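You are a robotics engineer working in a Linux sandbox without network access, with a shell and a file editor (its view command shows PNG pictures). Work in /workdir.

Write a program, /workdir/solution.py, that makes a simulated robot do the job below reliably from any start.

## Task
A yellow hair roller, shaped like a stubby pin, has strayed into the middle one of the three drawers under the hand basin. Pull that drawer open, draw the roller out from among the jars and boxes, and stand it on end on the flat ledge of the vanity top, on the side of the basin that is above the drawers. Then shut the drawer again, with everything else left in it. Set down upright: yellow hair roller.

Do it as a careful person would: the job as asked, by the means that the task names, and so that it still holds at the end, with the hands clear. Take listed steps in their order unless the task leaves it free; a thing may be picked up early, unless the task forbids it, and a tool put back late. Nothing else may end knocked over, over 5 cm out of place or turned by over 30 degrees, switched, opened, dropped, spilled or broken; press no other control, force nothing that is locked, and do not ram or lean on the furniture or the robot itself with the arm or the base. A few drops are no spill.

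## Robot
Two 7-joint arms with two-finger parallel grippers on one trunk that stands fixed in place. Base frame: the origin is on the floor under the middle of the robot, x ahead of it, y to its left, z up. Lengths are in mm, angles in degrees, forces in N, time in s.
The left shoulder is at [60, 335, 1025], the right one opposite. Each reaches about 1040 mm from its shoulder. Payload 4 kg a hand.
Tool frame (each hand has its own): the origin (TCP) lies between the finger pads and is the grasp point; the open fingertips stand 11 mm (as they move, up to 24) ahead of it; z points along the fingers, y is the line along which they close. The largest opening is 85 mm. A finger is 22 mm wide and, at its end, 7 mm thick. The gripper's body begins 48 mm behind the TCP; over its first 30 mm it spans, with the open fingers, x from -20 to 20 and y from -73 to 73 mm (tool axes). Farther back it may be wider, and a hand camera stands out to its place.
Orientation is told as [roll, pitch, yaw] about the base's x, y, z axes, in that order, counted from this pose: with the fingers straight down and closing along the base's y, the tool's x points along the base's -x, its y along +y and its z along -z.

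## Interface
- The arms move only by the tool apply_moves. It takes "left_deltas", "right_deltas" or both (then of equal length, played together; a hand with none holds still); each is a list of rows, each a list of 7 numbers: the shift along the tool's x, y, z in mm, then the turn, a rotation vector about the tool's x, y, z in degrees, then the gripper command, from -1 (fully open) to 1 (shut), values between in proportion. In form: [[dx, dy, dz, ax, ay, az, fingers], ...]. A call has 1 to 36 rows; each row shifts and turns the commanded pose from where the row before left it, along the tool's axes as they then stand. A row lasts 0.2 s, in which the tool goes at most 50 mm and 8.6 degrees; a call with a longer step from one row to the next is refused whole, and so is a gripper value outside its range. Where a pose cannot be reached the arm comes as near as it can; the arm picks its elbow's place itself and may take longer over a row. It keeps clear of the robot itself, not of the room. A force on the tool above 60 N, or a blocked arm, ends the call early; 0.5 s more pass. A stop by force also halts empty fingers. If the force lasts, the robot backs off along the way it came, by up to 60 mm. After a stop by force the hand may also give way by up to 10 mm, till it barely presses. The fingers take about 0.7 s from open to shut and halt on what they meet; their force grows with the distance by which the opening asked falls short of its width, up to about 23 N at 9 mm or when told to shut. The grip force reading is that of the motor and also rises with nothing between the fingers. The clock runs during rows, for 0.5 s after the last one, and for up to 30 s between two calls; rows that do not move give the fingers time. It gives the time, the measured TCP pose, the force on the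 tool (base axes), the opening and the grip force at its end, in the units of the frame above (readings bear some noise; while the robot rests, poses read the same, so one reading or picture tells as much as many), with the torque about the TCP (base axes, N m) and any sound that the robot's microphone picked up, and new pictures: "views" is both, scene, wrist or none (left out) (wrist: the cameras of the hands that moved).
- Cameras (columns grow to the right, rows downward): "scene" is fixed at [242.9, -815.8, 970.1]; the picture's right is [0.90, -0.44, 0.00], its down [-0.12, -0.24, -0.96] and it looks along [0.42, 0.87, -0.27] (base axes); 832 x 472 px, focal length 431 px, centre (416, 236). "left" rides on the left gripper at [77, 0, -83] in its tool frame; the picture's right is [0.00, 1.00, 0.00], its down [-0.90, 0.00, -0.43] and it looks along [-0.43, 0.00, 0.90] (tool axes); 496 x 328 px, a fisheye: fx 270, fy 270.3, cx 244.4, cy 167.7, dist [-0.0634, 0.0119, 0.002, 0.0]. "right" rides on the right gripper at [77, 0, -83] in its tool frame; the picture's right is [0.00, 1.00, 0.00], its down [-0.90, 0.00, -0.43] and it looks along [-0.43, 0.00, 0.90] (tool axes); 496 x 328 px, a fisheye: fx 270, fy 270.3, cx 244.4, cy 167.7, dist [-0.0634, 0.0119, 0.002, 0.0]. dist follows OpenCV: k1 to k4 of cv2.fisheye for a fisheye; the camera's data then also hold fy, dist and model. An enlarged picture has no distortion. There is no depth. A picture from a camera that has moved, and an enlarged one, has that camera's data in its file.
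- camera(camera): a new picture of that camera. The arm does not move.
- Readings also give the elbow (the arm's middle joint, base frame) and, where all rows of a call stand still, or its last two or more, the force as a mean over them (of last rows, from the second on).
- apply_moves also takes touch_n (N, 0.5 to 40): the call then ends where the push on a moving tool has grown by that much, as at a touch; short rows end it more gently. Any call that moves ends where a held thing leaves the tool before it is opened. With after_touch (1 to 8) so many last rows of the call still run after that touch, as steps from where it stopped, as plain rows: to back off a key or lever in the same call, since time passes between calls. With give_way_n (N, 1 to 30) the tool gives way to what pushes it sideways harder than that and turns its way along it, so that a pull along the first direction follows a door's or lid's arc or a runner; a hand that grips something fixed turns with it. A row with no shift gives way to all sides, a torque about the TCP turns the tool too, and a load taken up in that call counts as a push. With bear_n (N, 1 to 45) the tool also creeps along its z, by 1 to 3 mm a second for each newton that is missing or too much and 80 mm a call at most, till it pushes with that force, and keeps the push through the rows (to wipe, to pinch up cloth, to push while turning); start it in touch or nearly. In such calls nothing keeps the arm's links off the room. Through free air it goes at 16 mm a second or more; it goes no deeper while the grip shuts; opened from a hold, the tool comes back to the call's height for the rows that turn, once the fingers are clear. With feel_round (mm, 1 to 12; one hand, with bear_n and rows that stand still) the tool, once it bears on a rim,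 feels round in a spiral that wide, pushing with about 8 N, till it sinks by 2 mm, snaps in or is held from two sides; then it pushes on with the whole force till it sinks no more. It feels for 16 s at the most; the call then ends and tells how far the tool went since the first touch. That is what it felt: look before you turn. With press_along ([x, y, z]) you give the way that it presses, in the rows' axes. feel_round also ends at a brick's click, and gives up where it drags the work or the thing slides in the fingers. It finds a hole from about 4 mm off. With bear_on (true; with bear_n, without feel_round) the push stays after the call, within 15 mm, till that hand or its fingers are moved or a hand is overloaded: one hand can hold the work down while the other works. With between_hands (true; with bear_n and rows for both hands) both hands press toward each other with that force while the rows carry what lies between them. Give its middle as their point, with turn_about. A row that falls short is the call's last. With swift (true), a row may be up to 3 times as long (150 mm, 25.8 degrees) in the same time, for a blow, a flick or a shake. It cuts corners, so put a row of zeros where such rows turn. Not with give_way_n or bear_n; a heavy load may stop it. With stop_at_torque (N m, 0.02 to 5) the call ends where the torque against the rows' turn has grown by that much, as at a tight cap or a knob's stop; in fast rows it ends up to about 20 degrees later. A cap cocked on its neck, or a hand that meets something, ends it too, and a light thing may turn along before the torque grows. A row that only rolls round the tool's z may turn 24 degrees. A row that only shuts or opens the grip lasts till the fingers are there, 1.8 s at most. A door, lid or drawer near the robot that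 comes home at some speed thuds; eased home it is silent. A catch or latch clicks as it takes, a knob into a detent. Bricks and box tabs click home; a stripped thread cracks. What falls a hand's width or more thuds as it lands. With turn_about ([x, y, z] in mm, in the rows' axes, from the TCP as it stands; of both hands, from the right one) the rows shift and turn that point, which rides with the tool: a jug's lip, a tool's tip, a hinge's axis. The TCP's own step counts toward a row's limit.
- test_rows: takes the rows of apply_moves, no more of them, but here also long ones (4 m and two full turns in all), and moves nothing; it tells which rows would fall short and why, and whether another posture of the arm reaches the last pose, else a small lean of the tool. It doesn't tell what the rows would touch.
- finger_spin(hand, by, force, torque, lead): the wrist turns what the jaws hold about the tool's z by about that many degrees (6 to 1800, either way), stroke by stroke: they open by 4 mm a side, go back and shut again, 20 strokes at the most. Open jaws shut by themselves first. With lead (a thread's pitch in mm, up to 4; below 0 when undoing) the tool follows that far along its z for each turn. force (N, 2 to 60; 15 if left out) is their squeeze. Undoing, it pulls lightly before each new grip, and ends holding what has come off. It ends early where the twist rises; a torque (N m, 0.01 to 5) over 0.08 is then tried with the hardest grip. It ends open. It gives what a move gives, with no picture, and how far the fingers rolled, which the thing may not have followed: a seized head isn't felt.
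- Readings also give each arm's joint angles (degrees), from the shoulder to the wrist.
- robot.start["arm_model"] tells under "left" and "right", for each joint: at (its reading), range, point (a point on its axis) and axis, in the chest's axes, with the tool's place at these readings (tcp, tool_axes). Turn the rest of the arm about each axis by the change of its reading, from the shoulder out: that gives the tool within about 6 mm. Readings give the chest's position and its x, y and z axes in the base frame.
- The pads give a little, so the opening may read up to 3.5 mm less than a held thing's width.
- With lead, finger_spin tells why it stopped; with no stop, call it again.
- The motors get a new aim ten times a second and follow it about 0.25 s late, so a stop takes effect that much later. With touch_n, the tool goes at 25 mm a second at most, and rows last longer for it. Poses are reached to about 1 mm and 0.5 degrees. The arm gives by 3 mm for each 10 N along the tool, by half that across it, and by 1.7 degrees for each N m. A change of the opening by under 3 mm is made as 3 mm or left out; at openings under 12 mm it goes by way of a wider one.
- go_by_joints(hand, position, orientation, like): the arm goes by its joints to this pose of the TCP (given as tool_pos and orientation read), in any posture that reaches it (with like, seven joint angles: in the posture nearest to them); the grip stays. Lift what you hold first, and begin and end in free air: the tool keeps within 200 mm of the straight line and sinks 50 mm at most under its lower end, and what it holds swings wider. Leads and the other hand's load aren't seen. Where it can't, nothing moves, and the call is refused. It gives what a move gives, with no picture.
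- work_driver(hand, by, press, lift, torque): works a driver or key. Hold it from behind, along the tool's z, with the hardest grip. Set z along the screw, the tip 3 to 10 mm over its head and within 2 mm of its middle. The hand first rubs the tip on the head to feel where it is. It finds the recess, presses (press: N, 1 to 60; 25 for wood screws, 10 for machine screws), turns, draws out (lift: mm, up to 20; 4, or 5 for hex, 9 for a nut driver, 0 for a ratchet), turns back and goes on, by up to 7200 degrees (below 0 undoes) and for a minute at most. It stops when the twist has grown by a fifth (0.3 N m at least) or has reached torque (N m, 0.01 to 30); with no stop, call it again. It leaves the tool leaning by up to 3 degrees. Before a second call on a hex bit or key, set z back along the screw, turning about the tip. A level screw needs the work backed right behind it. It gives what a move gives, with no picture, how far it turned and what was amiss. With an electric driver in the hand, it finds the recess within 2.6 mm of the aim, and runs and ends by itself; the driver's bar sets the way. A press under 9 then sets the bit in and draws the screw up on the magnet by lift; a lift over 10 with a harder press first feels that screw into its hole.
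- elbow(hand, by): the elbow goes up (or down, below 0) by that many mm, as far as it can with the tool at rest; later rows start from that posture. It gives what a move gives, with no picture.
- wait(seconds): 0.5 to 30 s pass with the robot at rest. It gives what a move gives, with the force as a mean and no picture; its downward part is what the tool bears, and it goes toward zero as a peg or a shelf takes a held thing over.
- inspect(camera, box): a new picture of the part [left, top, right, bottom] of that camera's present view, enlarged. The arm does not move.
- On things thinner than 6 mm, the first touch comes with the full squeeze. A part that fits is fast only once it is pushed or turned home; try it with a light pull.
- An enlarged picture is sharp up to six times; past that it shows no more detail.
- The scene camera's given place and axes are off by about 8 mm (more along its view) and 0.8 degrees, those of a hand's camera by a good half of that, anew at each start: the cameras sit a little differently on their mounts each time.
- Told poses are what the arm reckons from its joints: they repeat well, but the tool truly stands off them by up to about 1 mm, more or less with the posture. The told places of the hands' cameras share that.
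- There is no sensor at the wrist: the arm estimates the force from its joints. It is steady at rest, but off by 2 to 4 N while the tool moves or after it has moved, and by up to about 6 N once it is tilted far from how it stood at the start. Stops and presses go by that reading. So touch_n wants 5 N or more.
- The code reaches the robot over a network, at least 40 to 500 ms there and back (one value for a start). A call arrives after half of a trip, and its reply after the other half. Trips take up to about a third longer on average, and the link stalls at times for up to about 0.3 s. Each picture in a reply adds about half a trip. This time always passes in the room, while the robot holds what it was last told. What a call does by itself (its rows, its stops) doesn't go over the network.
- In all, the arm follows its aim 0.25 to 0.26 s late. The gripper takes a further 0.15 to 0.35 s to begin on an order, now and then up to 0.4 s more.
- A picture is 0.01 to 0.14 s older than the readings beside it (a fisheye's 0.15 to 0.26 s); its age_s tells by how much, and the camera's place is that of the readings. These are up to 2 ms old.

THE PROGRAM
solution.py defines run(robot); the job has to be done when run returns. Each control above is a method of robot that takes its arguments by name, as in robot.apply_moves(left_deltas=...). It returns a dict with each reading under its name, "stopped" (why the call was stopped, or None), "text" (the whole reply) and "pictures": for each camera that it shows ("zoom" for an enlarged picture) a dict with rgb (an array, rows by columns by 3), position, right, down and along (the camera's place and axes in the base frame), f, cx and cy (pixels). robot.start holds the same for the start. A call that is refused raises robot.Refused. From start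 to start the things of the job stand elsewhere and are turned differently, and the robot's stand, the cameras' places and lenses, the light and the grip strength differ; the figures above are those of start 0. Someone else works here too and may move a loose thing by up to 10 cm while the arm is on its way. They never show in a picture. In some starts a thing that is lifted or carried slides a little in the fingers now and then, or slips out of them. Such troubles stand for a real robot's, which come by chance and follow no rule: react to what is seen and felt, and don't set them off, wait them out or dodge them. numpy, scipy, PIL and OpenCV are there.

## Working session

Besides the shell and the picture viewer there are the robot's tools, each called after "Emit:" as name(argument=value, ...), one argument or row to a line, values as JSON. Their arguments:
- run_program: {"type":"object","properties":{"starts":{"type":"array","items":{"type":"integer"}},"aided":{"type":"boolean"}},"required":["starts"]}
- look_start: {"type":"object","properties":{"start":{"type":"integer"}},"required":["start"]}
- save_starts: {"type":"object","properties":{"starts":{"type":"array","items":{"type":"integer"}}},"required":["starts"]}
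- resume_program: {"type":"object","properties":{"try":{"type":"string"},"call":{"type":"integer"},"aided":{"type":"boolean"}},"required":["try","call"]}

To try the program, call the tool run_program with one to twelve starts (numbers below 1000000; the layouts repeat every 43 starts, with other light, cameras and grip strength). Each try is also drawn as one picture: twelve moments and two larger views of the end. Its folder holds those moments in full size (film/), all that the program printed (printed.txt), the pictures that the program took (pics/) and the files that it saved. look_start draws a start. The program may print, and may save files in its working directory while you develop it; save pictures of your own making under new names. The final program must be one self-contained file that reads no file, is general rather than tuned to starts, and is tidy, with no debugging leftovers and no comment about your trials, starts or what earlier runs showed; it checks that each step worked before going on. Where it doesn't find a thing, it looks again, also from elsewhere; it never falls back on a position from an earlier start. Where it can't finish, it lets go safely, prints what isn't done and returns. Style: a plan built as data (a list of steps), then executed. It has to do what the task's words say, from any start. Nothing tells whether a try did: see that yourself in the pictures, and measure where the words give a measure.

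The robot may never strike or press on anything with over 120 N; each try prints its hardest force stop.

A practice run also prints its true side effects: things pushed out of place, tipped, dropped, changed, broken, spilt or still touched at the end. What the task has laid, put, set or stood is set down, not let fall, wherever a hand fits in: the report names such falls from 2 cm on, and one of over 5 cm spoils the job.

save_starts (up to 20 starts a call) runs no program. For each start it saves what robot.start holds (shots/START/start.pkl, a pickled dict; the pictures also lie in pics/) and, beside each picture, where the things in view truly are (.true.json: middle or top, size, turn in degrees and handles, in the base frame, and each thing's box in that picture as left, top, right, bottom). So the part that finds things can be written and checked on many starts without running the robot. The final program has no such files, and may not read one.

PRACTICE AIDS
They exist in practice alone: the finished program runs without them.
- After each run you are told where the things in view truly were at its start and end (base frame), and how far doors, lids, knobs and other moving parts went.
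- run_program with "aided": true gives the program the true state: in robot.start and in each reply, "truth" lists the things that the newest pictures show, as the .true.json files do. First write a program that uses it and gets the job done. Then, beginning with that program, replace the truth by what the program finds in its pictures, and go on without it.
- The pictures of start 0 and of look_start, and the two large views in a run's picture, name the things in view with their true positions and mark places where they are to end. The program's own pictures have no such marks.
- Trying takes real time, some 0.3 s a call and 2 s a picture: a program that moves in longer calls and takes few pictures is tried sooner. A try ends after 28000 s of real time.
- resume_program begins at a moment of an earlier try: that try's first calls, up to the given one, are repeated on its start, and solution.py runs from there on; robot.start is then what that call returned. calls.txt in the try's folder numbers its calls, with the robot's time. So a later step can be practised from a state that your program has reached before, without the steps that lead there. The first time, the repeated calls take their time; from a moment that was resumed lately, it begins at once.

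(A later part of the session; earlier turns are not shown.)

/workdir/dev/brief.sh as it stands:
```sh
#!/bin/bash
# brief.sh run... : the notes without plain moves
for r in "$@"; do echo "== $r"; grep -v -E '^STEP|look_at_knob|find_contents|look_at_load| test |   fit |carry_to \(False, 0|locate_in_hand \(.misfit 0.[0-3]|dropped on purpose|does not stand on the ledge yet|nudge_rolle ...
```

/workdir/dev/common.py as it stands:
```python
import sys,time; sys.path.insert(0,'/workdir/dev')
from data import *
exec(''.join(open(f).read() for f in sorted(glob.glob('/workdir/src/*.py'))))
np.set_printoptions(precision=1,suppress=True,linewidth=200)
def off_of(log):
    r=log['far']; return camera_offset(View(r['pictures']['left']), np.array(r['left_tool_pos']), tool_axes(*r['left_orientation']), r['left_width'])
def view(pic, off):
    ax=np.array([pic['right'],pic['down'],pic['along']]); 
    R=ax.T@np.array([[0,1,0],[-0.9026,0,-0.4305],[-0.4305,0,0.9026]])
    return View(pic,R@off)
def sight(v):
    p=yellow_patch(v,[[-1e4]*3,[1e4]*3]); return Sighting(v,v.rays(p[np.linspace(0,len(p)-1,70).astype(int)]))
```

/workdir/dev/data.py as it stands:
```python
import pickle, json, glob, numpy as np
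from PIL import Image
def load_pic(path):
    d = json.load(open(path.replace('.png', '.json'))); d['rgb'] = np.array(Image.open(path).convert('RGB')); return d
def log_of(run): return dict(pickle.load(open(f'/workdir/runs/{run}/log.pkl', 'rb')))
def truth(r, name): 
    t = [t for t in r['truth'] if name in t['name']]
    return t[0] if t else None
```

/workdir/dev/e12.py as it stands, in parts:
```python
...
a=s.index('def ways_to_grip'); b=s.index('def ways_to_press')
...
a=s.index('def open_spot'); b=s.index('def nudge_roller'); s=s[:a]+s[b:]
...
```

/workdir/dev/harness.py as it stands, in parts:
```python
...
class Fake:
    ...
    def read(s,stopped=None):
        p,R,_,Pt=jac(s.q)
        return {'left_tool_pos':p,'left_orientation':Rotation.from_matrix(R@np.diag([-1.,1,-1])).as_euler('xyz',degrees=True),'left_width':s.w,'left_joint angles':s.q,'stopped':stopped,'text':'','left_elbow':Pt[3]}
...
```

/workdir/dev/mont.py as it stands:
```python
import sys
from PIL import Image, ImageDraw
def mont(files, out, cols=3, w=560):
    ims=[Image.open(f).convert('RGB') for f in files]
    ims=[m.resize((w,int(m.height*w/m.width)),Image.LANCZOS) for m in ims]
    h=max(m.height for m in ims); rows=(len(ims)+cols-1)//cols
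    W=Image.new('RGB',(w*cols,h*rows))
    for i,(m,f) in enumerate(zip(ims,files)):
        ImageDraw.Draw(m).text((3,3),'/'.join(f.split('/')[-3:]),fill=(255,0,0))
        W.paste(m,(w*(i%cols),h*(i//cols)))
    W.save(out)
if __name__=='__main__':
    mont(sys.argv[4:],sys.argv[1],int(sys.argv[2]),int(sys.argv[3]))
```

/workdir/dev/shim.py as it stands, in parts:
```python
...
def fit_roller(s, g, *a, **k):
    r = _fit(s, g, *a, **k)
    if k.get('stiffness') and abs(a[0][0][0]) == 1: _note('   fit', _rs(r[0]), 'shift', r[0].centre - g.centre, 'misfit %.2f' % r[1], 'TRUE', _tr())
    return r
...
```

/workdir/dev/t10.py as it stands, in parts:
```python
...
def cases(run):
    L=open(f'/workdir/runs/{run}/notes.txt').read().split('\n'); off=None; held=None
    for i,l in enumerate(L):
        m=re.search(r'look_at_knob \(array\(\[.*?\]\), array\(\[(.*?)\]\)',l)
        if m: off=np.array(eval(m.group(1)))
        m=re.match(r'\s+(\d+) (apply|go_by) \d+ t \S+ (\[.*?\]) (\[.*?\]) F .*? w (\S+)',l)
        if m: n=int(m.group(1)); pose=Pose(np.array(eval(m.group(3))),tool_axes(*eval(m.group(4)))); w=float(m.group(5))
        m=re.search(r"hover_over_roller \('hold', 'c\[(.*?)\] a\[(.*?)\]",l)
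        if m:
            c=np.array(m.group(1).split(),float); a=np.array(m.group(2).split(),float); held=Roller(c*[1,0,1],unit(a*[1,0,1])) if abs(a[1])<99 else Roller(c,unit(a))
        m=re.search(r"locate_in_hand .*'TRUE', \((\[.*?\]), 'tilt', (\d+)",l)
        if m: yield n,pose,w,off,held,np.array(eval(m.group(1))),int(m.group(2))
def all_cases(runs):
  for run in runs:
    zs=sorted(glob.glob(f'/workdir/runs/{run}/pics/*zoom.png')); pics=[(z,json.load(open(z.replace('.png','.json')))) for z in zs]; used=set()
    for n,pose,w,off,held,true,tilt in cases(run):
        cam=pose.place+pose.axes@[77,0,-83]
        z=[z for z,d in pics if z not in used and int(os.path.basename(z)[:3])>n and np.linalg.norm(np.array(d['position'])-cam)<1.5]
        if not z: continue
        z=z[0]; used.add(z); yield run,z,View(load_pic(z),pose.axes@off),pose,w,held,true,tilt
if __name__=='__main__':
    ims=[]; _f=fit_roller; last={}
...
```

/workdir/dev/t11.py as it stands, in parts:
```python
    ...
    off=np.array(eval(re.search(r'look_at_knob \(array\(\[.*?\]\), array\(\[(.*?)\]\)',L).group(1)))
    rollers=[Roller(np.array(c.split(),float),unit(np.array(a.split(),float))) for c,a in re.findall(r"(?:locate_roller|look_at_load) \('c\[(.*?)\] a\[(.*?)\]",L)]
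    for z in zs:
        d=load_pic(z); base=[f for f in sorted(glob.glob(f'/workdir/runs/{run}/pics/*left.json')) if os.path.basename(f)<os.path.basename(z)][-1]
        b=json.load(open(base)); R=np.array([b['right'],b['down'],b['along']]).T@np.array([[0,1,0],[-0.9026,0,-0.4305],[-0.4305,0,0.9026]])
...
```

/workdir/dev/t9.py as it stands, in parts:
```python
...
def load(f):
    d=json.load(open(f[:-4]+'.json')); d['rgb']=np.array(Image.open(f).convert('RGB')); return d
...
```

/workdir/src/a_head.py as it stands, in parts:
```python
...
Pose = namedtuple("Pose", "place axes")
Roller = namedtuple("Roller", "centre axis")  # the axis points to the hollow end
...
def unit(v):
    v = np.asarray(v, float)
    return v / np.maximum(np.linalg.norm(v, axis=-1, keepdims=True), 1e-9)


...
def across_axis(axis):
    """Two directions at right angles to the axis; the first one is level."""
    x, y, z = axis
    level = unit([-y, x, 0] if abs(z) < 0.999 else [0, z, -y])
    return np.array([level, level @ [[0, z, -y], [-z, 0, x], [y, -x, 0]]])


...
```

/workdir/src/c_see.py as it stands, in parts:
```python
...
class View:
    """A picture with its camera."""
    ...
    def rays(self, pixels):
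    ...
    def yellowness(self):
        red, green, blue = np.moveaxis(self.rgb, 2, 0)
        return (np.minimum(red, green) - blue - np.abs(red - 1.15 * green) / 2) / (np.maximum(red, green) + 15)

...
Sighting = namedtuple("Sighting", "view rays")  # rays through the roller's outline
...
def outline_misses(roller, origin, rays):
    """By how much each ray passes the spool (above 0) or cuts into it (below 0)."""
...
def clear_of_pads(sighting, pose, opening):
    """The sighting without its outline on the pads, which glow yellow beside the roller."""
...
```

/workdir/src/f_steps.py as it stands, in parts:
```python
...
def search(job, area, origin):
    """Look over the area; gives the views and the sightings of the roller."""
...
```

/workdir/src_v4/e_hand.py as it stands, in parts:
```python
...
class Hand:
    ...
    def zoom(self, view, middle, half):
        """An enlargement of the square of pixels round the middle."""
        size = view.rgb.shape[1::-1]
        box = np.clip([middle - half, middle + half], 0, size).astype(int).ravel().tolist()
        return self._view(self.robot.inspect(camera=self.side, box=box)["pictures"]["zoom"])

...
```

Emit:
run_program(
  starts=[20,15,18,21,14,16],
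  aided=true,
)

```text
start 20: the program ran to its end; ended at 147 s after 100 calls; force stops 0; side effects: none; picture: runs/030_start20/film.png
truly, at the start (base frame, mm): vanity second drawer middle [863.0, 57.0, 344.0], slid to 0.0 (shut 0.0, open 288.0); vanity top top [931.0, -73.0, 780.0], turned -90.0 degrees
truly, at the end (base frame, mm): vanity second drawer middle [863.0, 57.0, 344.0], slid to 0.0 (shut 0.0, open 288.0); yellow hair roller middle [802.0, -62.0, 808.0], turned 113.0 degrees; vanity top top [931.0, -73.0, 780.0], turned -90.0 degrees; vanity top drawer middle [852.0, 57.0, 541.0], slid to 0.0 (shut 0.0, open 288.0); rose soap middle [914.0, 157.0, 510.0], turned -89.0 degrees; vanity door middle [732.0, 409.0, 372.0], turned to 0.0 degrees (shut 0.0, open 92.0)
truly, parts that move: vanity second drawer slides from 0 (shut) to 288 (open) mm: 0 at the start, 0 to 288 on the way, 0 at the end; vanity top drawer slides from 0 (shut) to 288 (open) mm: 0 at the start, 0 to 0 on the way, 0 at the end; vanity door turns from 0 (shut) to 92 (open) degrees: 0 at the start, 0 to 0 on the way, 0 at the end; vanity lowest drawer slides from 0 (shut) to 288 (open) mm: 0 at the start, 0 to 0 on the way, 0 at the end; basin mixer lever turns from 0 (shut) to 26 (open) degrees: -0 at the start, -0 to -0 on the way, -0 at the end
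Could not experiment: the hand did not get to its goal.
The roller stands on the ledge and the drawer is shut.

start 15: the program ran to its end; ended at 244 s after 132 calls; force stops 0; side effects: none; picture: runs/030_start15/film.png
truly, at the start (base frame, mm): vanity second drawer middle [913.0, 57.0, 344.0], slid to 0.0 (shut 0.0, open 288.0); vanity top top [981.0, -73.0, 780.0], turned -90.0 degrees
truly, at the end (base frame, mm): vanity second drawer middle [913.0, 57.0, 344.0], slid to 0.0 (shut 0.0, open 288.0); yellow hair roller middle [852.0, -63.0, 808.0], turned 122.0 degrees; vanity top top [981.0, -73.0, 780.0], turned -90.0 degrees; vanity top drawer middle [902.0, 57.0, 541.0], slid to 0.0 (shut 0.0, open 288.0); vanity door middle [782.0, 409.0, 372.0], turned to 0.0 degrees (shut 0.0, open 92.0)
truly, parts that move: vanity second drawer slides from 0 (shut) to 288 (open) mm: 0 at the start, 0 to 288 on the way, 0 at the end; vanity top drawer slides from 0 (shut) to 288 (open) mm: 0 at the start, 0 to 0 on the way, 0 at the end; vanity door turns from 0 (shut) to 92 (open) degrees: 0 at the start, 0 to 0 on the way, 0 at the end; vanity lowest drawer slides from 0 (shut) to 288 (open) mm: 0 at the start, 0 to 0 on the way, 0 at the end; basin mixer lever turns from 0 (shut) to 26 (open) degrees: -0 at the start, -0 to -0 on the way, -0 at the end
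Could not grasp the roller: there was no room for the fingers round the roller.
The roller stands on the ledge and the drawer is shut.

start 18: the program ran to its end; ended at 166 s after 100 calls; force stops 0; side effects: none; picture: runs/030_start18/film.png
truly, at the start (base frame, mm): vanity second drawer middle [813.0, 57.0, 344.0], slid to 0.0 (shut 0.0, open 288.0); vanity top top [881.0, -73.0, 780.0], turned -90.0 degrees
truly, at the end (base frame, mm): vanity second drawer middle [813.0, 57.0, 344.0], slid to 0.0 (shut 0.0, open 288.0); yellow hair roller middle [753.0, -63.0, 808.0], turned -170.0 degrees; vanity top top [881.0, -73.0, 780.0], turned -90.0 degrees; vanity top drawer middle [802.0, 57.0, 541.0], slid to 0.0 (shut 0.0, open 288.0); vanity door middle [682.0, 409.0, 372.0], turned to 0.0 degrees (shut 0.0, open 92.0)
truly, parts that move: vanity second drawer slides from 0 (shut) to 288 (open) mm: 0 at the start, 0 to 288 on the way, 0 at the end; vanity top drawer slides from 0 (shut) to 288 (open) mm: 0 at the start, 0 to 0 on the way, 0 at the end; vanity door turns from 0 (shut) to 92 (open) degrees: 0 at the start, 0 to 0 on the way, 0 at the end; vanity lowest drawer slides from 0 (shut) to 288 (open) mm: 0 at the start, 0 to 0 on the way, 0 at the end; basin mixer lever turns from 0 (shut) to 26 (open) degrees: -0 at the start, -0 to -0 on the way, -0 at the end
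The roller stands on the ledge and the drawer is shut.

start 21: the program ran to its end; ended at 1237 s after 625 calls; force stops 1, the hardest at 60 N; side effects: yellow hair roller tipped; yellow hair roller was dropped, not set down; yellow hair roller was let fall 11 cm into its place; picture: runs/030_start21/film.png
truly, at the start (base frame, mm): vanity second drawer middle [913.0, 57.0, 344.0], slid to 0.0 (shut 0.0, open 288.0); vanity top top [981.0, -73.0, 780.0], turned -90.0 degrees
truly, at the end (base frame, mm): vanity second drawer middle [625.0, 57.0, 344.0], slid to 288.0 (shut 0.0, open 288.0); yellow hair roller middle [945.0, 153.0, 669.0], turned 67.0 degrees; vanity top top [981.0, -73.0, 780.0], turned -90.0 degrees; vanity top drawer middle [902.0, 57.0, 541.0], slid to 0.0 (shut 0.0, open 288.0); basin mixer lever middle [1142.0, 227.0, 863.0], turned to -0.0 degrees (shut 0.0, open 26.0); sticking plasters middle [802.0, 60.0, 340.0], turned -90.0 degrees; sticking plasters middle [802.0, 160.0, 340.0], turned -90.0 degrees; sticking plasters middle [802.0, -40.0, 340.0], turned -90.0 degrees
truly, parts that move: vanity second drawer slides from 0 (shut) to 288 (open) mm: 0 at the start, 0 to 288 on the way, 288 at the end; vanity top drawer slides from 0 (shut) to 288 (open) mm: 0 at the start, 0 to 0 on the way, 0 at the end; vanity door turns from 0 (shut) to 92 (open) degrees: 0 at the start, 0 to 0 on the way, 0 at the end; vanity lowest drawer slides from 0 (shut) to 288 (open) mm: 0 at the start, 0 to 0 on the way, 0 at the end; basin mixer lever turns from 0 (shut) to 26 (open) degrees: -0 at the start, -0 to -0 on the way, -0 at the end
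 fingers round the roller.
Could not grasp the roller: there was no room for the fingers round the roller.
Could not grasp the roller: there was no room for the fingers round the roller.
Could not grasp the roller: there was no room for the fingers round the roller.
Could not grasp the roller: there was no room for the fingers round the roller.
Could not grasp the roller: there was no room for the fingers round the roller.
Could not grasp the roller: there was no room for the fingers round the roller.
Could not grasp the roller: the arm fell short.
Could not grasp the roller: there was no room for the fingers round the roller.
Could not grasp the roller: there was no room for the fingers round the roller.
Could not grasp the roller: there was no room for the fingers round the roller.
Could not grasp the roller: there was no room for the fingers round the roller.
Could not grasp the roller: there was no room for the fingers round the roller.
Could not grasp the roller: there was no room for the fingers round the roller.
Could not grasp the roller: there was no room for the fingers round the roller.
Could not grasp the roller: there was no room for the fingers round the roller.
Could not grasp the roller: there was no room for the fingers round the roller.
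Could not grasp the roller: there was no room for the fingers round the roller.
Could not grasp the roller: there was no room for the fingers round the roller.
Could not grasp the roller: stopped in row 3 (left hand): the force on the tool passed its limit at 60 N (the readings are from after the stop); the commanded pose is now the measured one.
Could not find the roller: the roller is not in sight.
Could not find the roller: the roller is not in sight.
Could not find the roller: the roller is not in sight.
Could not find the roller: the roller is not in sight.
Could not find the roller: the roller is not in sight.
Could not find the roller: the roller is not in sight.
Could not find the roller: the roller is not in sight.
Could not find the roller: the roller is not in sight.
Could not find the roller: the roller is not in sight.
Could not find the roller: the roller is not in sight.
Could not find the roller: the roller is not in sight.
Could not find the roller: the roller is not in sight.
Not done: find the roller; experiment; grasp the roller; carry it to the ledge; set it down; look at it again; check that it stands; return to the drawer; take the knob again; push the drawer shut; withdraw the hand

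start 14: the program ran to its end; ended at 316 s after 195 calls; force stops 0; side effects: yellow hair roller was dropped, not set down; picture: runs/030_start14/film.png
truly, at the start (base frame, mm): vanity second drawer middle [863.0, 57.0, 344.0], slid to 0.0 (shut 0.0, open 288.0); vanity top top [931.0, -73.0, 780.0], turned -90.0 degrees
truly, at the end (base frame, mm): vanity second drawer middle [863.0, 57.0, 344.0], slid to 0.0 (shut 0.0, open 288.0); yellow hair roller middle [804.0, -63.0, 808.0], turned -23.0 degrees; vanity top top [931.0, -73.0, 780.0], turned -90.0 degrees; vanity top drawer middle [852.0, 57.0, 541.0], slid to 0.0 (shut 0.0, open 288.0); rose soap middle [914.0, 157.0, 510.0], turned -89.0 degrees; vanity door middle [732.0, 409.0, 372.0], turned to 0.0 degrees (shut 0.0, open 92.0)
truly, parts that move: vanity second drawer slides from 0 (shut) to 288 (open) mm: 0 at the start, 0 to 288 on the way, 0 at the end; vanity top drawer slides from 0 (shut) to 288 (open) mm: 0 at the start, 0 to 0 on the way, 0 at the end; vanity door turns from 0 (shut) to 92 (open) degrees: 0 at the start, 0 to 0 on the way, 0 at the end; vanity lowest drawer slides from 0 (shut) to 288 (open) mm: 0 at the start, 0 to 0 on the way, 0 at the end; basin mixer lever turns from 0 (shut) to 26 (open) degrees: -0 at the start, -0 to -0 on the way, -0 at the end; brown hair clip jaw turns from 0 (shut) to 40 (open) degrees: -0 at the start, -0 to -0 on the way, -0 at the end
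Could not experiment: experiment over.
Could not carry it to the ledge: stopped in row 7 (left hand): the held thing left the tool; the commanded pose is now the measured one.
Could not carry it to the ledge: there is no way to carry the roller.
Could not check that it stands: the roller does not stand on the ledge yet.
The roller stands on the ledge and the drawer is shut.

start 16: the program ran to its end; ended at 1643 s after 953 calls; force stops 0; side effects: yellow hair roller tipped; picture: runs/030_start16/film.png
truly, at the start (base frame, mm): vanity second drawer middle [863.0, 7.0, 344.0], slid to 0.0 (shut 0.0, open 288.0); vanity top top [931.0, -123.0, 780.0], turned -90.0 degrees
truly, at the end (base frame, mm): vanity second drawer middle [575.0, 7.0, 344.0], slid to 288.0 (shut 0.0, open 288.0); yellow hair roller middle [805.0, -115.0, 793.0], turned -60.0 degrees; vanity top top [931.0, -123.0, 780.0], turned -90.0 degrees; vanity top drawer middle [852.0, 7.0, 541.0], slid to 0.0 (shut 0.0, open 288.0); brown hair clip jaw middle [856.0, -61.0, 509.0], turned to -0.0 degrees (shut 0.0, open 40.0); dental floss middle [841.0, 19.0, 507.0], turned -93.0 degrees; rose soap middle [848.0, 108.0, 510.0], turned -93.0 degrees
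truly, parts that move: vanity second drawer slides from 0 (shut) to 288 (open) mm: 0 at the start, 0 to 288 on the way, 288 at the end; vanity top drawer slides from 0 (shut) to 288 (open) mm: 0 at the start, 0 to 0 on the way, 0 at the end; vanity door turns from 0 (shut) to 92 (open) degrees: 0 at the start, 0 to 0 on the way, 0 at the end; vanity lowest drawer slides from 0 (shut) to 288 (open) mm: 0 at the start, 0 to 0 on the way, 0 at the end; basin mixer lever turns from 0 (shut) to 26 (open) degrees: -0 at the start, -0 to -0 on the way, -0 at the end; brown hair clip jaw turns from 0 (shut) to 40 (open) degrees: -0 at the start, -0 to -0 on the way, -0 at the end
Could not experiment: experiment over.
Could not check that it stands: the roller does not stand on the ledge yet.
Could not check that it stands: the roller does not stand on the ledge yet.
Could not grasp the roller: the roller has moved.
Could not grasp the roller: the roller has moved.
Could not grasp the roller: the roller has moved.
Could not grasp the roller: the roller has moved.
Could not grasp the roller: the roller has moved.
Could not grasp the roller: the roller has moved.
Could not grasp the roller: the roller has moved.
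Could not grasp the roller: the roller has moved.
Could not grasp the roller: the roller has moved.
Could not grasp the roller: the roller has moved.
Could not grasp the roller: the roller has moved.
Could not grasp the roller: the roller has moved.
Could not grasp the roller: the roller has moved.
Could not grasp the roller: the roller has moved.
Could not grasp the roller: the roller has moved.
Could not grasp the roller: the roller has moved.
Could not grasp the roller: the roller has moved.
Could not grasp the roller: the roller has moved.
Could not grasp the roller: the roller has moved.
Could not grasp the roller: the roller has moved.
Could not grasp the roller: the roller has moved.
Could not grasp the roller: the roller has moved.
Could not grasp the roller: the roller has moved.
Could not grasp the roller: the roller has moved.
Could not grasp the roller: the roller has moved.
Could not grasp the roller: the roller has moved.
Could not grasp the roller: the roller has moved.
Could not grasp the roller: the roller has moved.
Could not grasp the roller: the roller has moved.
Could not grasp the roller: the roller has moved.
Could not grasp the roller: the roller has moved.
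Could not grasp the roller: the roller has moved.
Could not grasp the roller: the roller has moved.
Could not grasp the roller: the roller has moved.
Could not grasp the roller: the roller has moved.
Could not grasp the roller: the roller has moved.
Could not grasp the roller: the roller has moved.
Could not grasp the roller: the roller has moved.
Could not grasp the roller: the roller has moved.
Could not grasp the roller: the roller has moved.
Not done: find the roller; experiment; grasp the roller; carry it to the ledge; set it down; look at it again; check that it stands; return to the drawer; take the knob again; push the drawer shut; withdraw the hand
```

```bash
cd /workdir; W=150 dev/brief.sh 030_start20 030_start15 030_start18 030_start14;  W=150 dev/brief.sh 030_start16 | head -24; grep -E "   fit" runs/030_start16/notes.txt | sed -n 4,8p; W=150 dev/brief.sh 030_start21 | head -12; grep -B9 -A6 "passed its limit" runs/030_start21/notes.txt | cut -c1-200 | head -30
```

```text
== 030_start20
 loc a[ 0 0 100], rel, [114, -108, -52], 0.21, 3 t0
EXPERIMENT wall
FAILED experiment : the hand did not get to its goal
 loc a[ 0 0 100], rel, [116, -138, -52], 0.27, 3 t0
 hold c[-7 -1 25. ] a[ 77 19 -60], open 56 cost 17, clear, ([2])) 
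 to c[802 -62 808] a[ 0 0 100] [-36., -36., 0.], head 135)) 
 loc a[ 0 0 100], rel, [393, -118, 438], 0.25, 2 t0
== 030_start15
 loc a[ 0 0 100], rel, [116, -119, -52], 0.27, 3 t0
EXPERIMENT corner
 loc a[ 0 0 100], rel, [97, -135, -52], 0.32, 3 t0
FAILED grasp the roller : NUDGE
 loc a[84 54 0], rel, [127, -115, -67], 0.36, 3 t90
 look_at_end 0.19 
 hold c[-17. 0. 19.] a[100 0 0], open 36 cost 14, clear, ([4])) 
 hold c[-16 -3 19. ] a[98 19 0], open 42 cost 22, clear, ([5])) 
 to c[852 -63. 808] a[ 0 0 100] [ -0., -89., 0.], head 180)) 
 loc a[ 0 0 100], rel, [392, -119, 438], 0.24, 2 t0
== 030_start18
 loc a[ 0 0 100], rel, [116, -118, -52], 0.21, 3 t0
EXPERIMENT corner
 loc a[ 0 0 100], rel, [90, -124, -52], 0.21, 3 t0
 hold c[-1 0. 20] a[ 60 0 -80], open 36 cost 9, clear, ([4])) 
 to c[752 -62 808] a[ 0 0 100] [-26., -27., 0.], head 135)) 
 loc a[ 0 0 100], rel, [395, -119, 438], 0.20, 2 t0
== 030_start14
 loc a[ 0 0 100], rel, [138, -112, -52], 0.17, 3 t0
EXPERIMENT basin
 hold c[-1 0. 13] a[ 60 0 -80], open 48 cost 1, clear, ([19])) 
 to c[826 147 760. ] a[ 0 0 100] [ 14., -32., 0.], head 203)) 
FAILED experiment : experiment over
 loc a[87 49 1], rel, [504, 155, 297], 0.27, 2 t90
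 hold c[ 1 0. 20. ] a[-87 0 -50], open 36 cost 10, clear, ([5])) 
FAILED carry it to the ledge : stopped in row 7 the held thing left the tool
 loc a[72 70 0], rel, [480, 165, 298], 0.32, 2 t90
 hold c[-16 0. 14] a[97 0 26], open 36 cost 14, clear, ([3])) 
 carry_to (False, 8, False) 
FAILED carry it to the ledge : there is no way to carry the roller
 loc a[71 70 0], rel, [481, 166, 297], 0.32, 2 t90
 hold c[ 0. 0. 19.] a[ 0 -100 0], open 77 cost 7, clear, ([2])) 
 to c[801 -62 793] a[-87 -50 0] [-33., -19., 0.], head 300)) 
 loc a[86 50 0], rel, [393, -114, 423], 0.31, 2 t90
 look_at_end -0.38 
 hold c[-1 0 20] a[ 59 -19 -78], open 60 cost 14, clear, ([1])) 
 to c[801 -62 808] a[ 0 0 100] [-26., -26., 0.], head 135)) 
 loc a[ 0 0 100], rel, [396, -119, 438], 0.20, 2 t0
== 030_start16
 loc a[ 0 0 100], rel, [141, -135, -52], 0.22, 3 t0
EXPERIMENT tipright
 hold c[-1 0. 20] a[ 60 0 -80], open 48 cost 6, clear, ([5.])) 
 to c[ 789 -108 811. ] a[-31 -53 79] [ -2., -35., 0.], head 109)) 
FAILED experiment : experiment over
 loc a[36 93 0], rel, [425, -151, 423], 0.27, 2 t90
 look_at_end -0.40 
 hold c[ 0. 0. 19.] a[ 0 100 0], open 77 cost 7, clear, ([5])) 
 to c[ 804 -113 793] a[-50 -87 0] [-19., -33., 0.], head 150)) 
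 loc a[51 86 0], rel, [391, -118, 423], 0.30, 2 t90
 look_at_end -0.04 
 hold c[ 0. 0. 19.] a[ 0 100 0], open 77 cost 7, clear, ([6])) 
 to c[ 804 -113 793] a[-87 -50 0] [-39., -23., 0.], head 120)) 
 loc a[87 49 0], rel, [395, -120, 423], 0.29, 2 t90
 look_at_end -0.39 
 hold c[-1 0 20] a[ 59 -19 -78], open 60 cost 14, clear, ([1])) 
FAILED grasp the roller : the roller has moved
 loc a[87 49 0], rel, [394, -120, 423], 0.29, 2 t90
 look_at_end -0.40 
 hold c[-1 0 20] a[ 59 -19 -78], open 60 cost 14, clear, ([1])) 
FAILED grasp the roller : the roller has moved
 loc a[87 49 0], rel, [394, -120, 423], 0.31, 2 t90
 look_at_end -0.39 
   fit c[ 803.7 -113.7  793.8] a[-88 -47   0] shift [-2.   0.1  0. ] misfit 0.69 TRUE ([805.0, -115.0, 793.0], 'tilt', 90, 'yaw', -60.0)
   fit c[ 801.  -115.7  793.8] a[-89 -47   0] shift [-4.6 -2.1  0. ] misfit 0.60 TRUE ([805.0, -115.0, 793.0], 'tilt', 90, 'yaw', -60.0)
   fit c[ 802.  -115.5  793.8] a[-88 -47   0] shift [-3.4 -2.1  0. ] misfit 0.61 TRUE ([805.0, -115.0, 793.0], 'tilt', 90, 'yaw', -60.0)
   fit c[ 803.7 -114.1  793.8] a[-88 -48   0] shift [-2.1 -0.7  0. ] misfit 0.58 TRUE ([805.0, -115.0, 793.0], 'tilt', 90, 'yaw', -60.0)
   fit c[ 804.4 -113.9  793.8] a[-88 -48   0] shift [-0.7 -0.2  0. ] misfit 0.63 TRUE ([805.0, -115.0, 793.0], 'tilt', 90, 'yaw', -60.0)
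== 030_start21
 loc a[ 0 0 100], rel, [113, -111, -52], 0.23, 3 t0
EXPERIMENT basin
 hold c[-1. 0. 20] a[ 50 0 -87], open 48 cost 5, clear, ([7])) 
 to c[875 148 760. ] a[ 0 0 100] [ 8., -29., 0.], head 195)) 
FAILED experiment : experiment over
 loc a[-94 35 1], rel, [523, 155, 294], 0.25, 2 t90
FAILED grasp the roller : NUDGE
 loc a[-93 37 1], rel, [515, 141, 294], 0.24, 2 t90
FAILED grasp the roller : NUDGE
 loc a[-92 38 1], rel, [509, 125, 294], 0.24, 2 t90
FAILED grasp the roller : NUDGE
    616 apply 3 t 1217.2 [744.8, 38.4, 900.7] [-0.2, 55.0, 149.8] F [0.0, 3.0, 1.2] w 85.1 J [-12  61 -58  95 131  30 -91] 
   locate_roller ('c[948.4 159.2 663.2] a[-92  38   3]', 'rel', [491.0, 101.0, 292.0], 'misfit 0.27', 2, 'TRUE', ([948.0, 158.0, 669.0], 'tilt', 90, 'yaw', 67.0)) cpu 0.5
STEP experiment
STEP grasp the roller
    619 apply 1 t 1223.0 [744.9, 38.4, 900.5] [-0.2, 54.9, 149.9] F [0.1, 3.1, 1.2] w 0.0 J [-12  61 -58  95 131  30 -91] 
    621 apply 12 t 1227.7 [942.7, 156.0, 734.4] [14.0, 35.4, 179.7] F [0.7, 2.0, -0.3] w 0.0 J [ -1  90 -63  24  62  42 -15] 
    622 apply 1 t 1229.0 [940.1, 157.7, 731.4] [14.1, 34.6, -179.7] F [0.3, 2.3, 2.0] w 0.0 J [ -1  90 -63  24  62  42 -15] 
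    623 apply 13 t 1232.5 [941.3, 157.2, 707.0] [14.0, 35.0, 179.8] F [1.4, 0.5, 1.7] w 0.0 J [  0  92 -62  22  61  40 -13] stopped in row 12 (left hand): the force on the tool changed by as much as w
    624 apply 8 t 1235.1 [928.0, 129.6, 696.8] [20.1, 31.6, 178.6] F [25.5, 0.9, -1.8] w 0.0 J [  2  95 -70  15  55  46  -1] 
    625 apply 3 t 1237.2 [908.1, 98.3, 729.6] [32.4, 27.5, 178.8] F [49.1, 1.9, -6.1] w 0.0 J [  6  96 -79   0  43  60  16] stopped in row 3 (left hand): the force on the tool passed its limit at 60 N
FAILED grasp the roller : stopped in row 3 (left hand): the force on the tool passed its limit at 60 N (the readings
STEP find the roller
FAILED find the roller : the roller is not in sight
STEP find the roller
FAILED find the roller : the roller is not in sight
STEP find the roller
FAILED find the roller : the roller is not in sight
```

```bash
cd /workdir; n=$(grep -B3 -m1 "misfit 0.69" runs/030_start16/notes.txt | grep -o '^ *[0-9]* apply' | tail -1 | awk '{print $1}'); echo $n; grep -B3 -m1 "misfit 0.69" runs/030_start16/notes.txt | cut -c1-150; python3 - <<'EOF'
import json,glob,numpy as np,sys
sys.path.insert(0,'dev')
from mont import mont
fs=sorted(glob.glob('runs/030_start16/pics/*zoom.json'))
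sel=[f for f in fs if 130<np.linalg.norm(np.array(json.load(open(f))['position'])-[805,-115,793])<200]
print(len(sel)); sel=[f.replace('.json','.png') for f in sel]
mont(sel[-3:]+[sorted(g for g in glob.glob('runs/030_start16/pics/*left.png') if g<sel[-1])[-1]],'dev/out.png',4,400)
EOF
```

```text
135
    133 apply 1 t 220.9 [648.3, -40.5, 841.5] [-50.0, 60.8, 102.6] F [-0.2, 0.6, -0.7] w 59.9 J [ 78  79  62 114   0 -53 -42] 
    135 apply 25 t 227.7 [735.3, -137.8, 848.4] [-1.4, -53.1, 19.7] F [-0.7, 0.1, -0.9] w 59.9 J [54 74 11 36 47 59 87] 
   hover_over_roller ('hold', 'c[-1.2  0.4 20.6] a[ 59 -19 -78]', 'open 60 cost 14.2', 'clear', array([1.5])) cpu 2.7
   fit c[ 803.7 -113.7  793.8] a[-88 -47   0] shift [-2.   0.1  0. ] misfit 0.69 TRUE ([805.0, -115.0, 793.0], 'tilt', 90, 'yaw', -60.0)
47
```

View /workdir/dev/out.png

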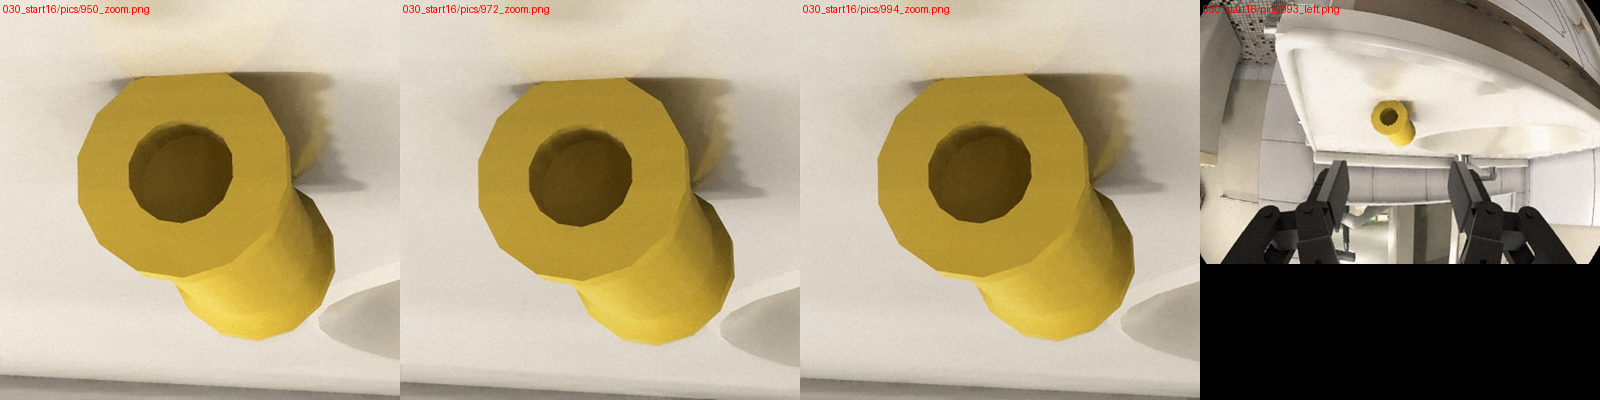

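```bash
cd /workdir/dev; cat t10.py | head -5 | cut -c1-150; cat > t15.py <<'EOF'
from common import *
import re
from multiprocessing import Pool
def patch(view,share):
    y=view.yellowness()
    def biggest(level):
        mask = cv2.morphologyEx((y > level).astype(np.uint8), cv2.MORPH_CLOSE, np.ones((3, 3), np.uint8))
        return max(cv2.findContours(mask, cv2.RETR_EXTERNAL, cv2.CHAIN_APPROX_NONE)[0],key=cv2.contourArea)[:,0].astype(float)
    med=np.median(y[y>0.28])
    p=biggest(max(0.28,share*med)); return Sighting(view,view.rays(p[np.linspace(0,len(p)-1,70).astype(int)])),med
def do(run):
    zs=sorted(glob.glob(f'/workdir/runs/{run}/pics/*zoom.png'))[:70]; L=open(f'/workdir/runs/{run}/notes.txt').read()
    off=np.array(eval(re.search(r'look_at_knob \(array\(\[.*?\]\), array\(\[(.*?)\]\)',L).group(1)))
    rollers=[Roller(np.array(c.split(),float),unit(np.array(a.split(),float))) for c,a in re.findall(r"(?:locate_roller|look_at_load) \('c\[(.*?)\] a\[(.*?)\]",L)]
    out=[]
    for z in zs:
        d=load_pic(z); base=[f for f in sorted(glob.glob(f'/workdir/runs/{run}/pics/*left.json')) if os.path.basename(f)<os.path.basename(z)][-1]
        b=json.load(open(base)); R=np.array([b['right'],b['down'],b['along']]).T@np.array([[0,1,0],[-0.9026,0,-0.4305],[-0.4305,0,0.9026]])
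        v=View(d,R@off)
        try: s,med=patch(v,0)
        except Exception: continue
        e=[np.median(np.abs(outline_misses(r,v.position,s.rays))) for r in rollers]
        if min(e)>2.5: continue
        r=rollers[int(np.argmin(e))]; inhand=np.linalg.norm(v.position-r.centre)<150; ms=[]
        for share in (0,0.6,0.7,0.8):
            s=patch(v,share)[0]
            if inhand: s=clear_of_pads(s,Pose(np.array(b['position'])-R@[77,0,-83],R),27)
            ms.append(fit_roller([s],r,np.eye(3),across_axis(r.axis),stiffness=0.1)[1] if len(s.rays)>10 else 9)
        out.append((z[14:],inhand,med,ms))
    return out
import os
if __name__=='__main__':
    with Pool(2) as p: res=sum(p.map(do,sys.argv[1:]),[])
    for ih in (0,1):
        M=np.array([r[3] for r in res if r[1]==ih]); print(ih,len(M)); np.set_printoptions(precision=2)
        print(np.percentile(M,[50,90,97,100],axis=0).T,(M>0.4).sum(0),(M>0.55).sum(0))
    print(np.percentile([r[2] for r in res],[0,5,50,95,100]))
    for r in res:
        if r[3][2]>0.5: print(r[0],r[1],round(float(r[2]),2),np.array(r[3]))
EOF
export OMP_NUM_THREADS=1 OPENBLAS_NUM_THREADS=1; python3 -W ignore t15.py 030_start16 030_start14 030_start15 029_start21 029_start23 029_start17 025_start6 025_start17 025_start20 023_start11 023_start15 022_start1 022_start2 022_start3 018_start19 018_start22 018_start18 2>&1 | tail -40
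```

```text
from common import *
import re,os,common
from PIL import Image
def cases(run):
    L=open(f'/workdir/runs/{run}/notes.txt').read().split('\n'); off=None; held=None
023_start15/pics/269_zoom.png False 0.49 [0.57 0.58 0.58 0.57]
023_start15/pics/351_zoom.png False 0.46 [0.41 0.41 0.52 0.6 ]
023_start15/pics/413_zoom.png False 0.49 [0.59 0.58 0.58 0.57]
023_start15/pics/446_zoom.png False 0.5 [0.58 0.59 0.58 0.59]
022_start1/pics/207_zoom.png False 0.49 [0.59 0.59 0.62 0.62]
022_start1/pics/213_zoom.png False 0.48 [0.61 0.59 0.61 0.6 ]
022_start1/pics/241_zoom.png False 0.49 [0.65 0.67 0.65 0.7 ]
022_start1/pics/247_zoom.png False 0.49 [0.7 0.7 0.7 0.7]
022_start1/pics/277_zoom.png False 0.48 [0.59 0.58 0.59 0.59]
022_start1/pics/320_zoom.png False 0.48 [0.6  0.6  0.6  0.61]
022_start1/pics/347_zoom.png False 0.49 [0.58 0.59 0.61 0.58]
022_start1/pics/353_zoom.png False 0.47 [0.6  0.59 0.6  0.6 ]
022_start1/pics/409_zoom.png False 0.48 [0.62 0.62 0.63 0.61]
022_start1/pics/441_zoom.png False 0.49 [0.59 0.59 0.59 0.59]
022_start2/pics/071_zoom.png False 0.5 [0.58 0.58 0.58 0.6 ]
022_start2/pics/108_zoom.png False 0.51 [0.58 0.6  0.59 0.59]
022_start2/pics/127_zoom.png True 0.5 [0.58 0.57 0.57 0.41]
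022_start2/pics/150_zoom.png False 0.52 [0.6  0.6  0.58 0.59]
022_start2/pics/208_zoom.png True 0.46 [0.52 0.52 0.54 0.56]
022_start2/pics/210_zoom.png True 0.45 [0.52 0.52 0.5  0.56]
022_start2/pics/261_zoom.png False 0.48 [0.44 0.41 0.55 0.73]
022_start3/pics/072_zoom.png False 0.48 [0.59 0.58 0.6  0.61]
022_start3/pics/078_zoom.png False 0.48 [0.62 0.59 0.61 0.61]
022_start3/pics/111_zoom.png False 0.47 [0.59 0.59 0.6  0.6 ]
022_start3/pics/142_zoom.png False 0.48 [0.6  0.59 0.57 0.59]
018_start19/pics/069_zoom.png False 0.48 [0.59 0.59 0.59 0.61]
018_start19/pics/075_zoom.png True 0.49 [0.6  0.61 0.6  0.6 ]
018_start19/pics/110_zoom.png True 0.49 [0.64 0.63 0.63 0.63]
018_start19/pics/139_zoom.png True 0.48 [0.6  0.61 0.61 0.61]
018_start19/pics/144_zoom.png True 0.49 [0.63 0.62 0.61 0.63]
018_start19/pics/202_zoom.png False 0.45 [0.59 0.59 0.6  0.59]
018_start19/pics/207_zoom.png False 0.45 [0.6  0.6  0.6  0.59]
018_start19/pics/238_zoom.png False 0.45 [0.6  0.6  0.59 0.59]
018_start19/pics/242_zoom.png False 0.45 [0.65 0.65 0.6  0.6 ]
018_start19/pics/274_zoom.png False 0.45 [0.6  0.6  0.59 0.59]
018_start19/pics/278_zoom.png False 0.45 [0.6  0.6  0.59 0.59]
018_start22/pics/134_zoom.png False 0.48 [0.58 0.58 0.57 0.58]
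018_start22/pics/140_zoom.png False 0.48 [0.6  0.59 0.61 0.6 ]
018_start22/pics/226_zoom.png False 0.48 [0.57 0.58 0.58 0.59]
018_start22/pics/231_zoom.png False 0.48 [0.58 0.58 0.59 0.59]
```

```bash
cd /workdir/dev; sed -i "s/if r\[3\]\[2\]>0.5:/if '030_start16' in r[0] and max(r[3])>0.36:/" t15.py; export OMP_NUM_THREADS=1 OPENBLAS_NUM_THREADS=1; python3 -W ignore t15.py 030_start16 030_start14 030_start15 029_start21 029_start23 029_start17 025_start6 025_start17 025_start20  018_start18 2>&1 | head -24; python3 mont.py out.png 4 300 ../runs/023_start15/pics/{269,413}_zoom.png ../runs/022_start1/pics/247_zoom.png ../runs/022_start3/pics/072_zoom.png
```

```text
0 215
[[0.26 0.57 0.67 0.79]
 [0.26 0.56 0.6  0.79]
 [0.29 0.4  0.52 0.6 ]
 [0.32 0.47 0.54 0.62]] [33 34 21 57] [27 23  5  6]
1 74
[[0.26 0.39 0.56 0.58]
 [0.25 0.39 0.56 0.58]
 [0.27 0.4  0.43 0.45]
 [0.29 0.42 0.46 0.51]] [ 7  7  7 10] [4 4 0 0]
[0.42 0.44 0.48 0.5  0.52]
030_start16/pics/072_zoom.png False 0.48 [0.26 0.25 0.29 0.4 ]
030_start16/pics/077_zoom.png False 0.47 [0.79 0.77 0.36 0.27]
030_start16/pics/1006_zoom.png False 0.49 [0.29 0.29 0.4  0.48]
030_start16/pics/1010_zoom.png False 0.47 [0.52 0.49 0.33 0.41]
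030_start16/pics/1015_zoom.png False 0.47 [0.57 0.57 0.4  0.2 ]
030_start16/pics/113_zoom.png False 0.49 [0.34 0.25 0.3  0.43]
030_start16/pics/118_zoom.png False 0.46 [0.31 0.31 0.24 0.41]
030_start16/pics/154_zoom.png False 0.49 [0.28 0.25 0.35 0.39]
030_start16/pics/158_zoom.png False 0.47 [0.76 0.54 0.26 0.45]
030_start16/pics/164_zoom.png False 0.46 [0.61 0.61 0.5  0.18]
030_start16/pics/177_zoom.png False 0.49 [0.26 0.31 0.38 0.37]
030_start16/pics/181_zoom.png False 0.48 [0.7  0.5  0.29 0.37]
030_start16/pics/187_zoom.png False 0.47 [0.57 0.57 0.46 0.19]
```

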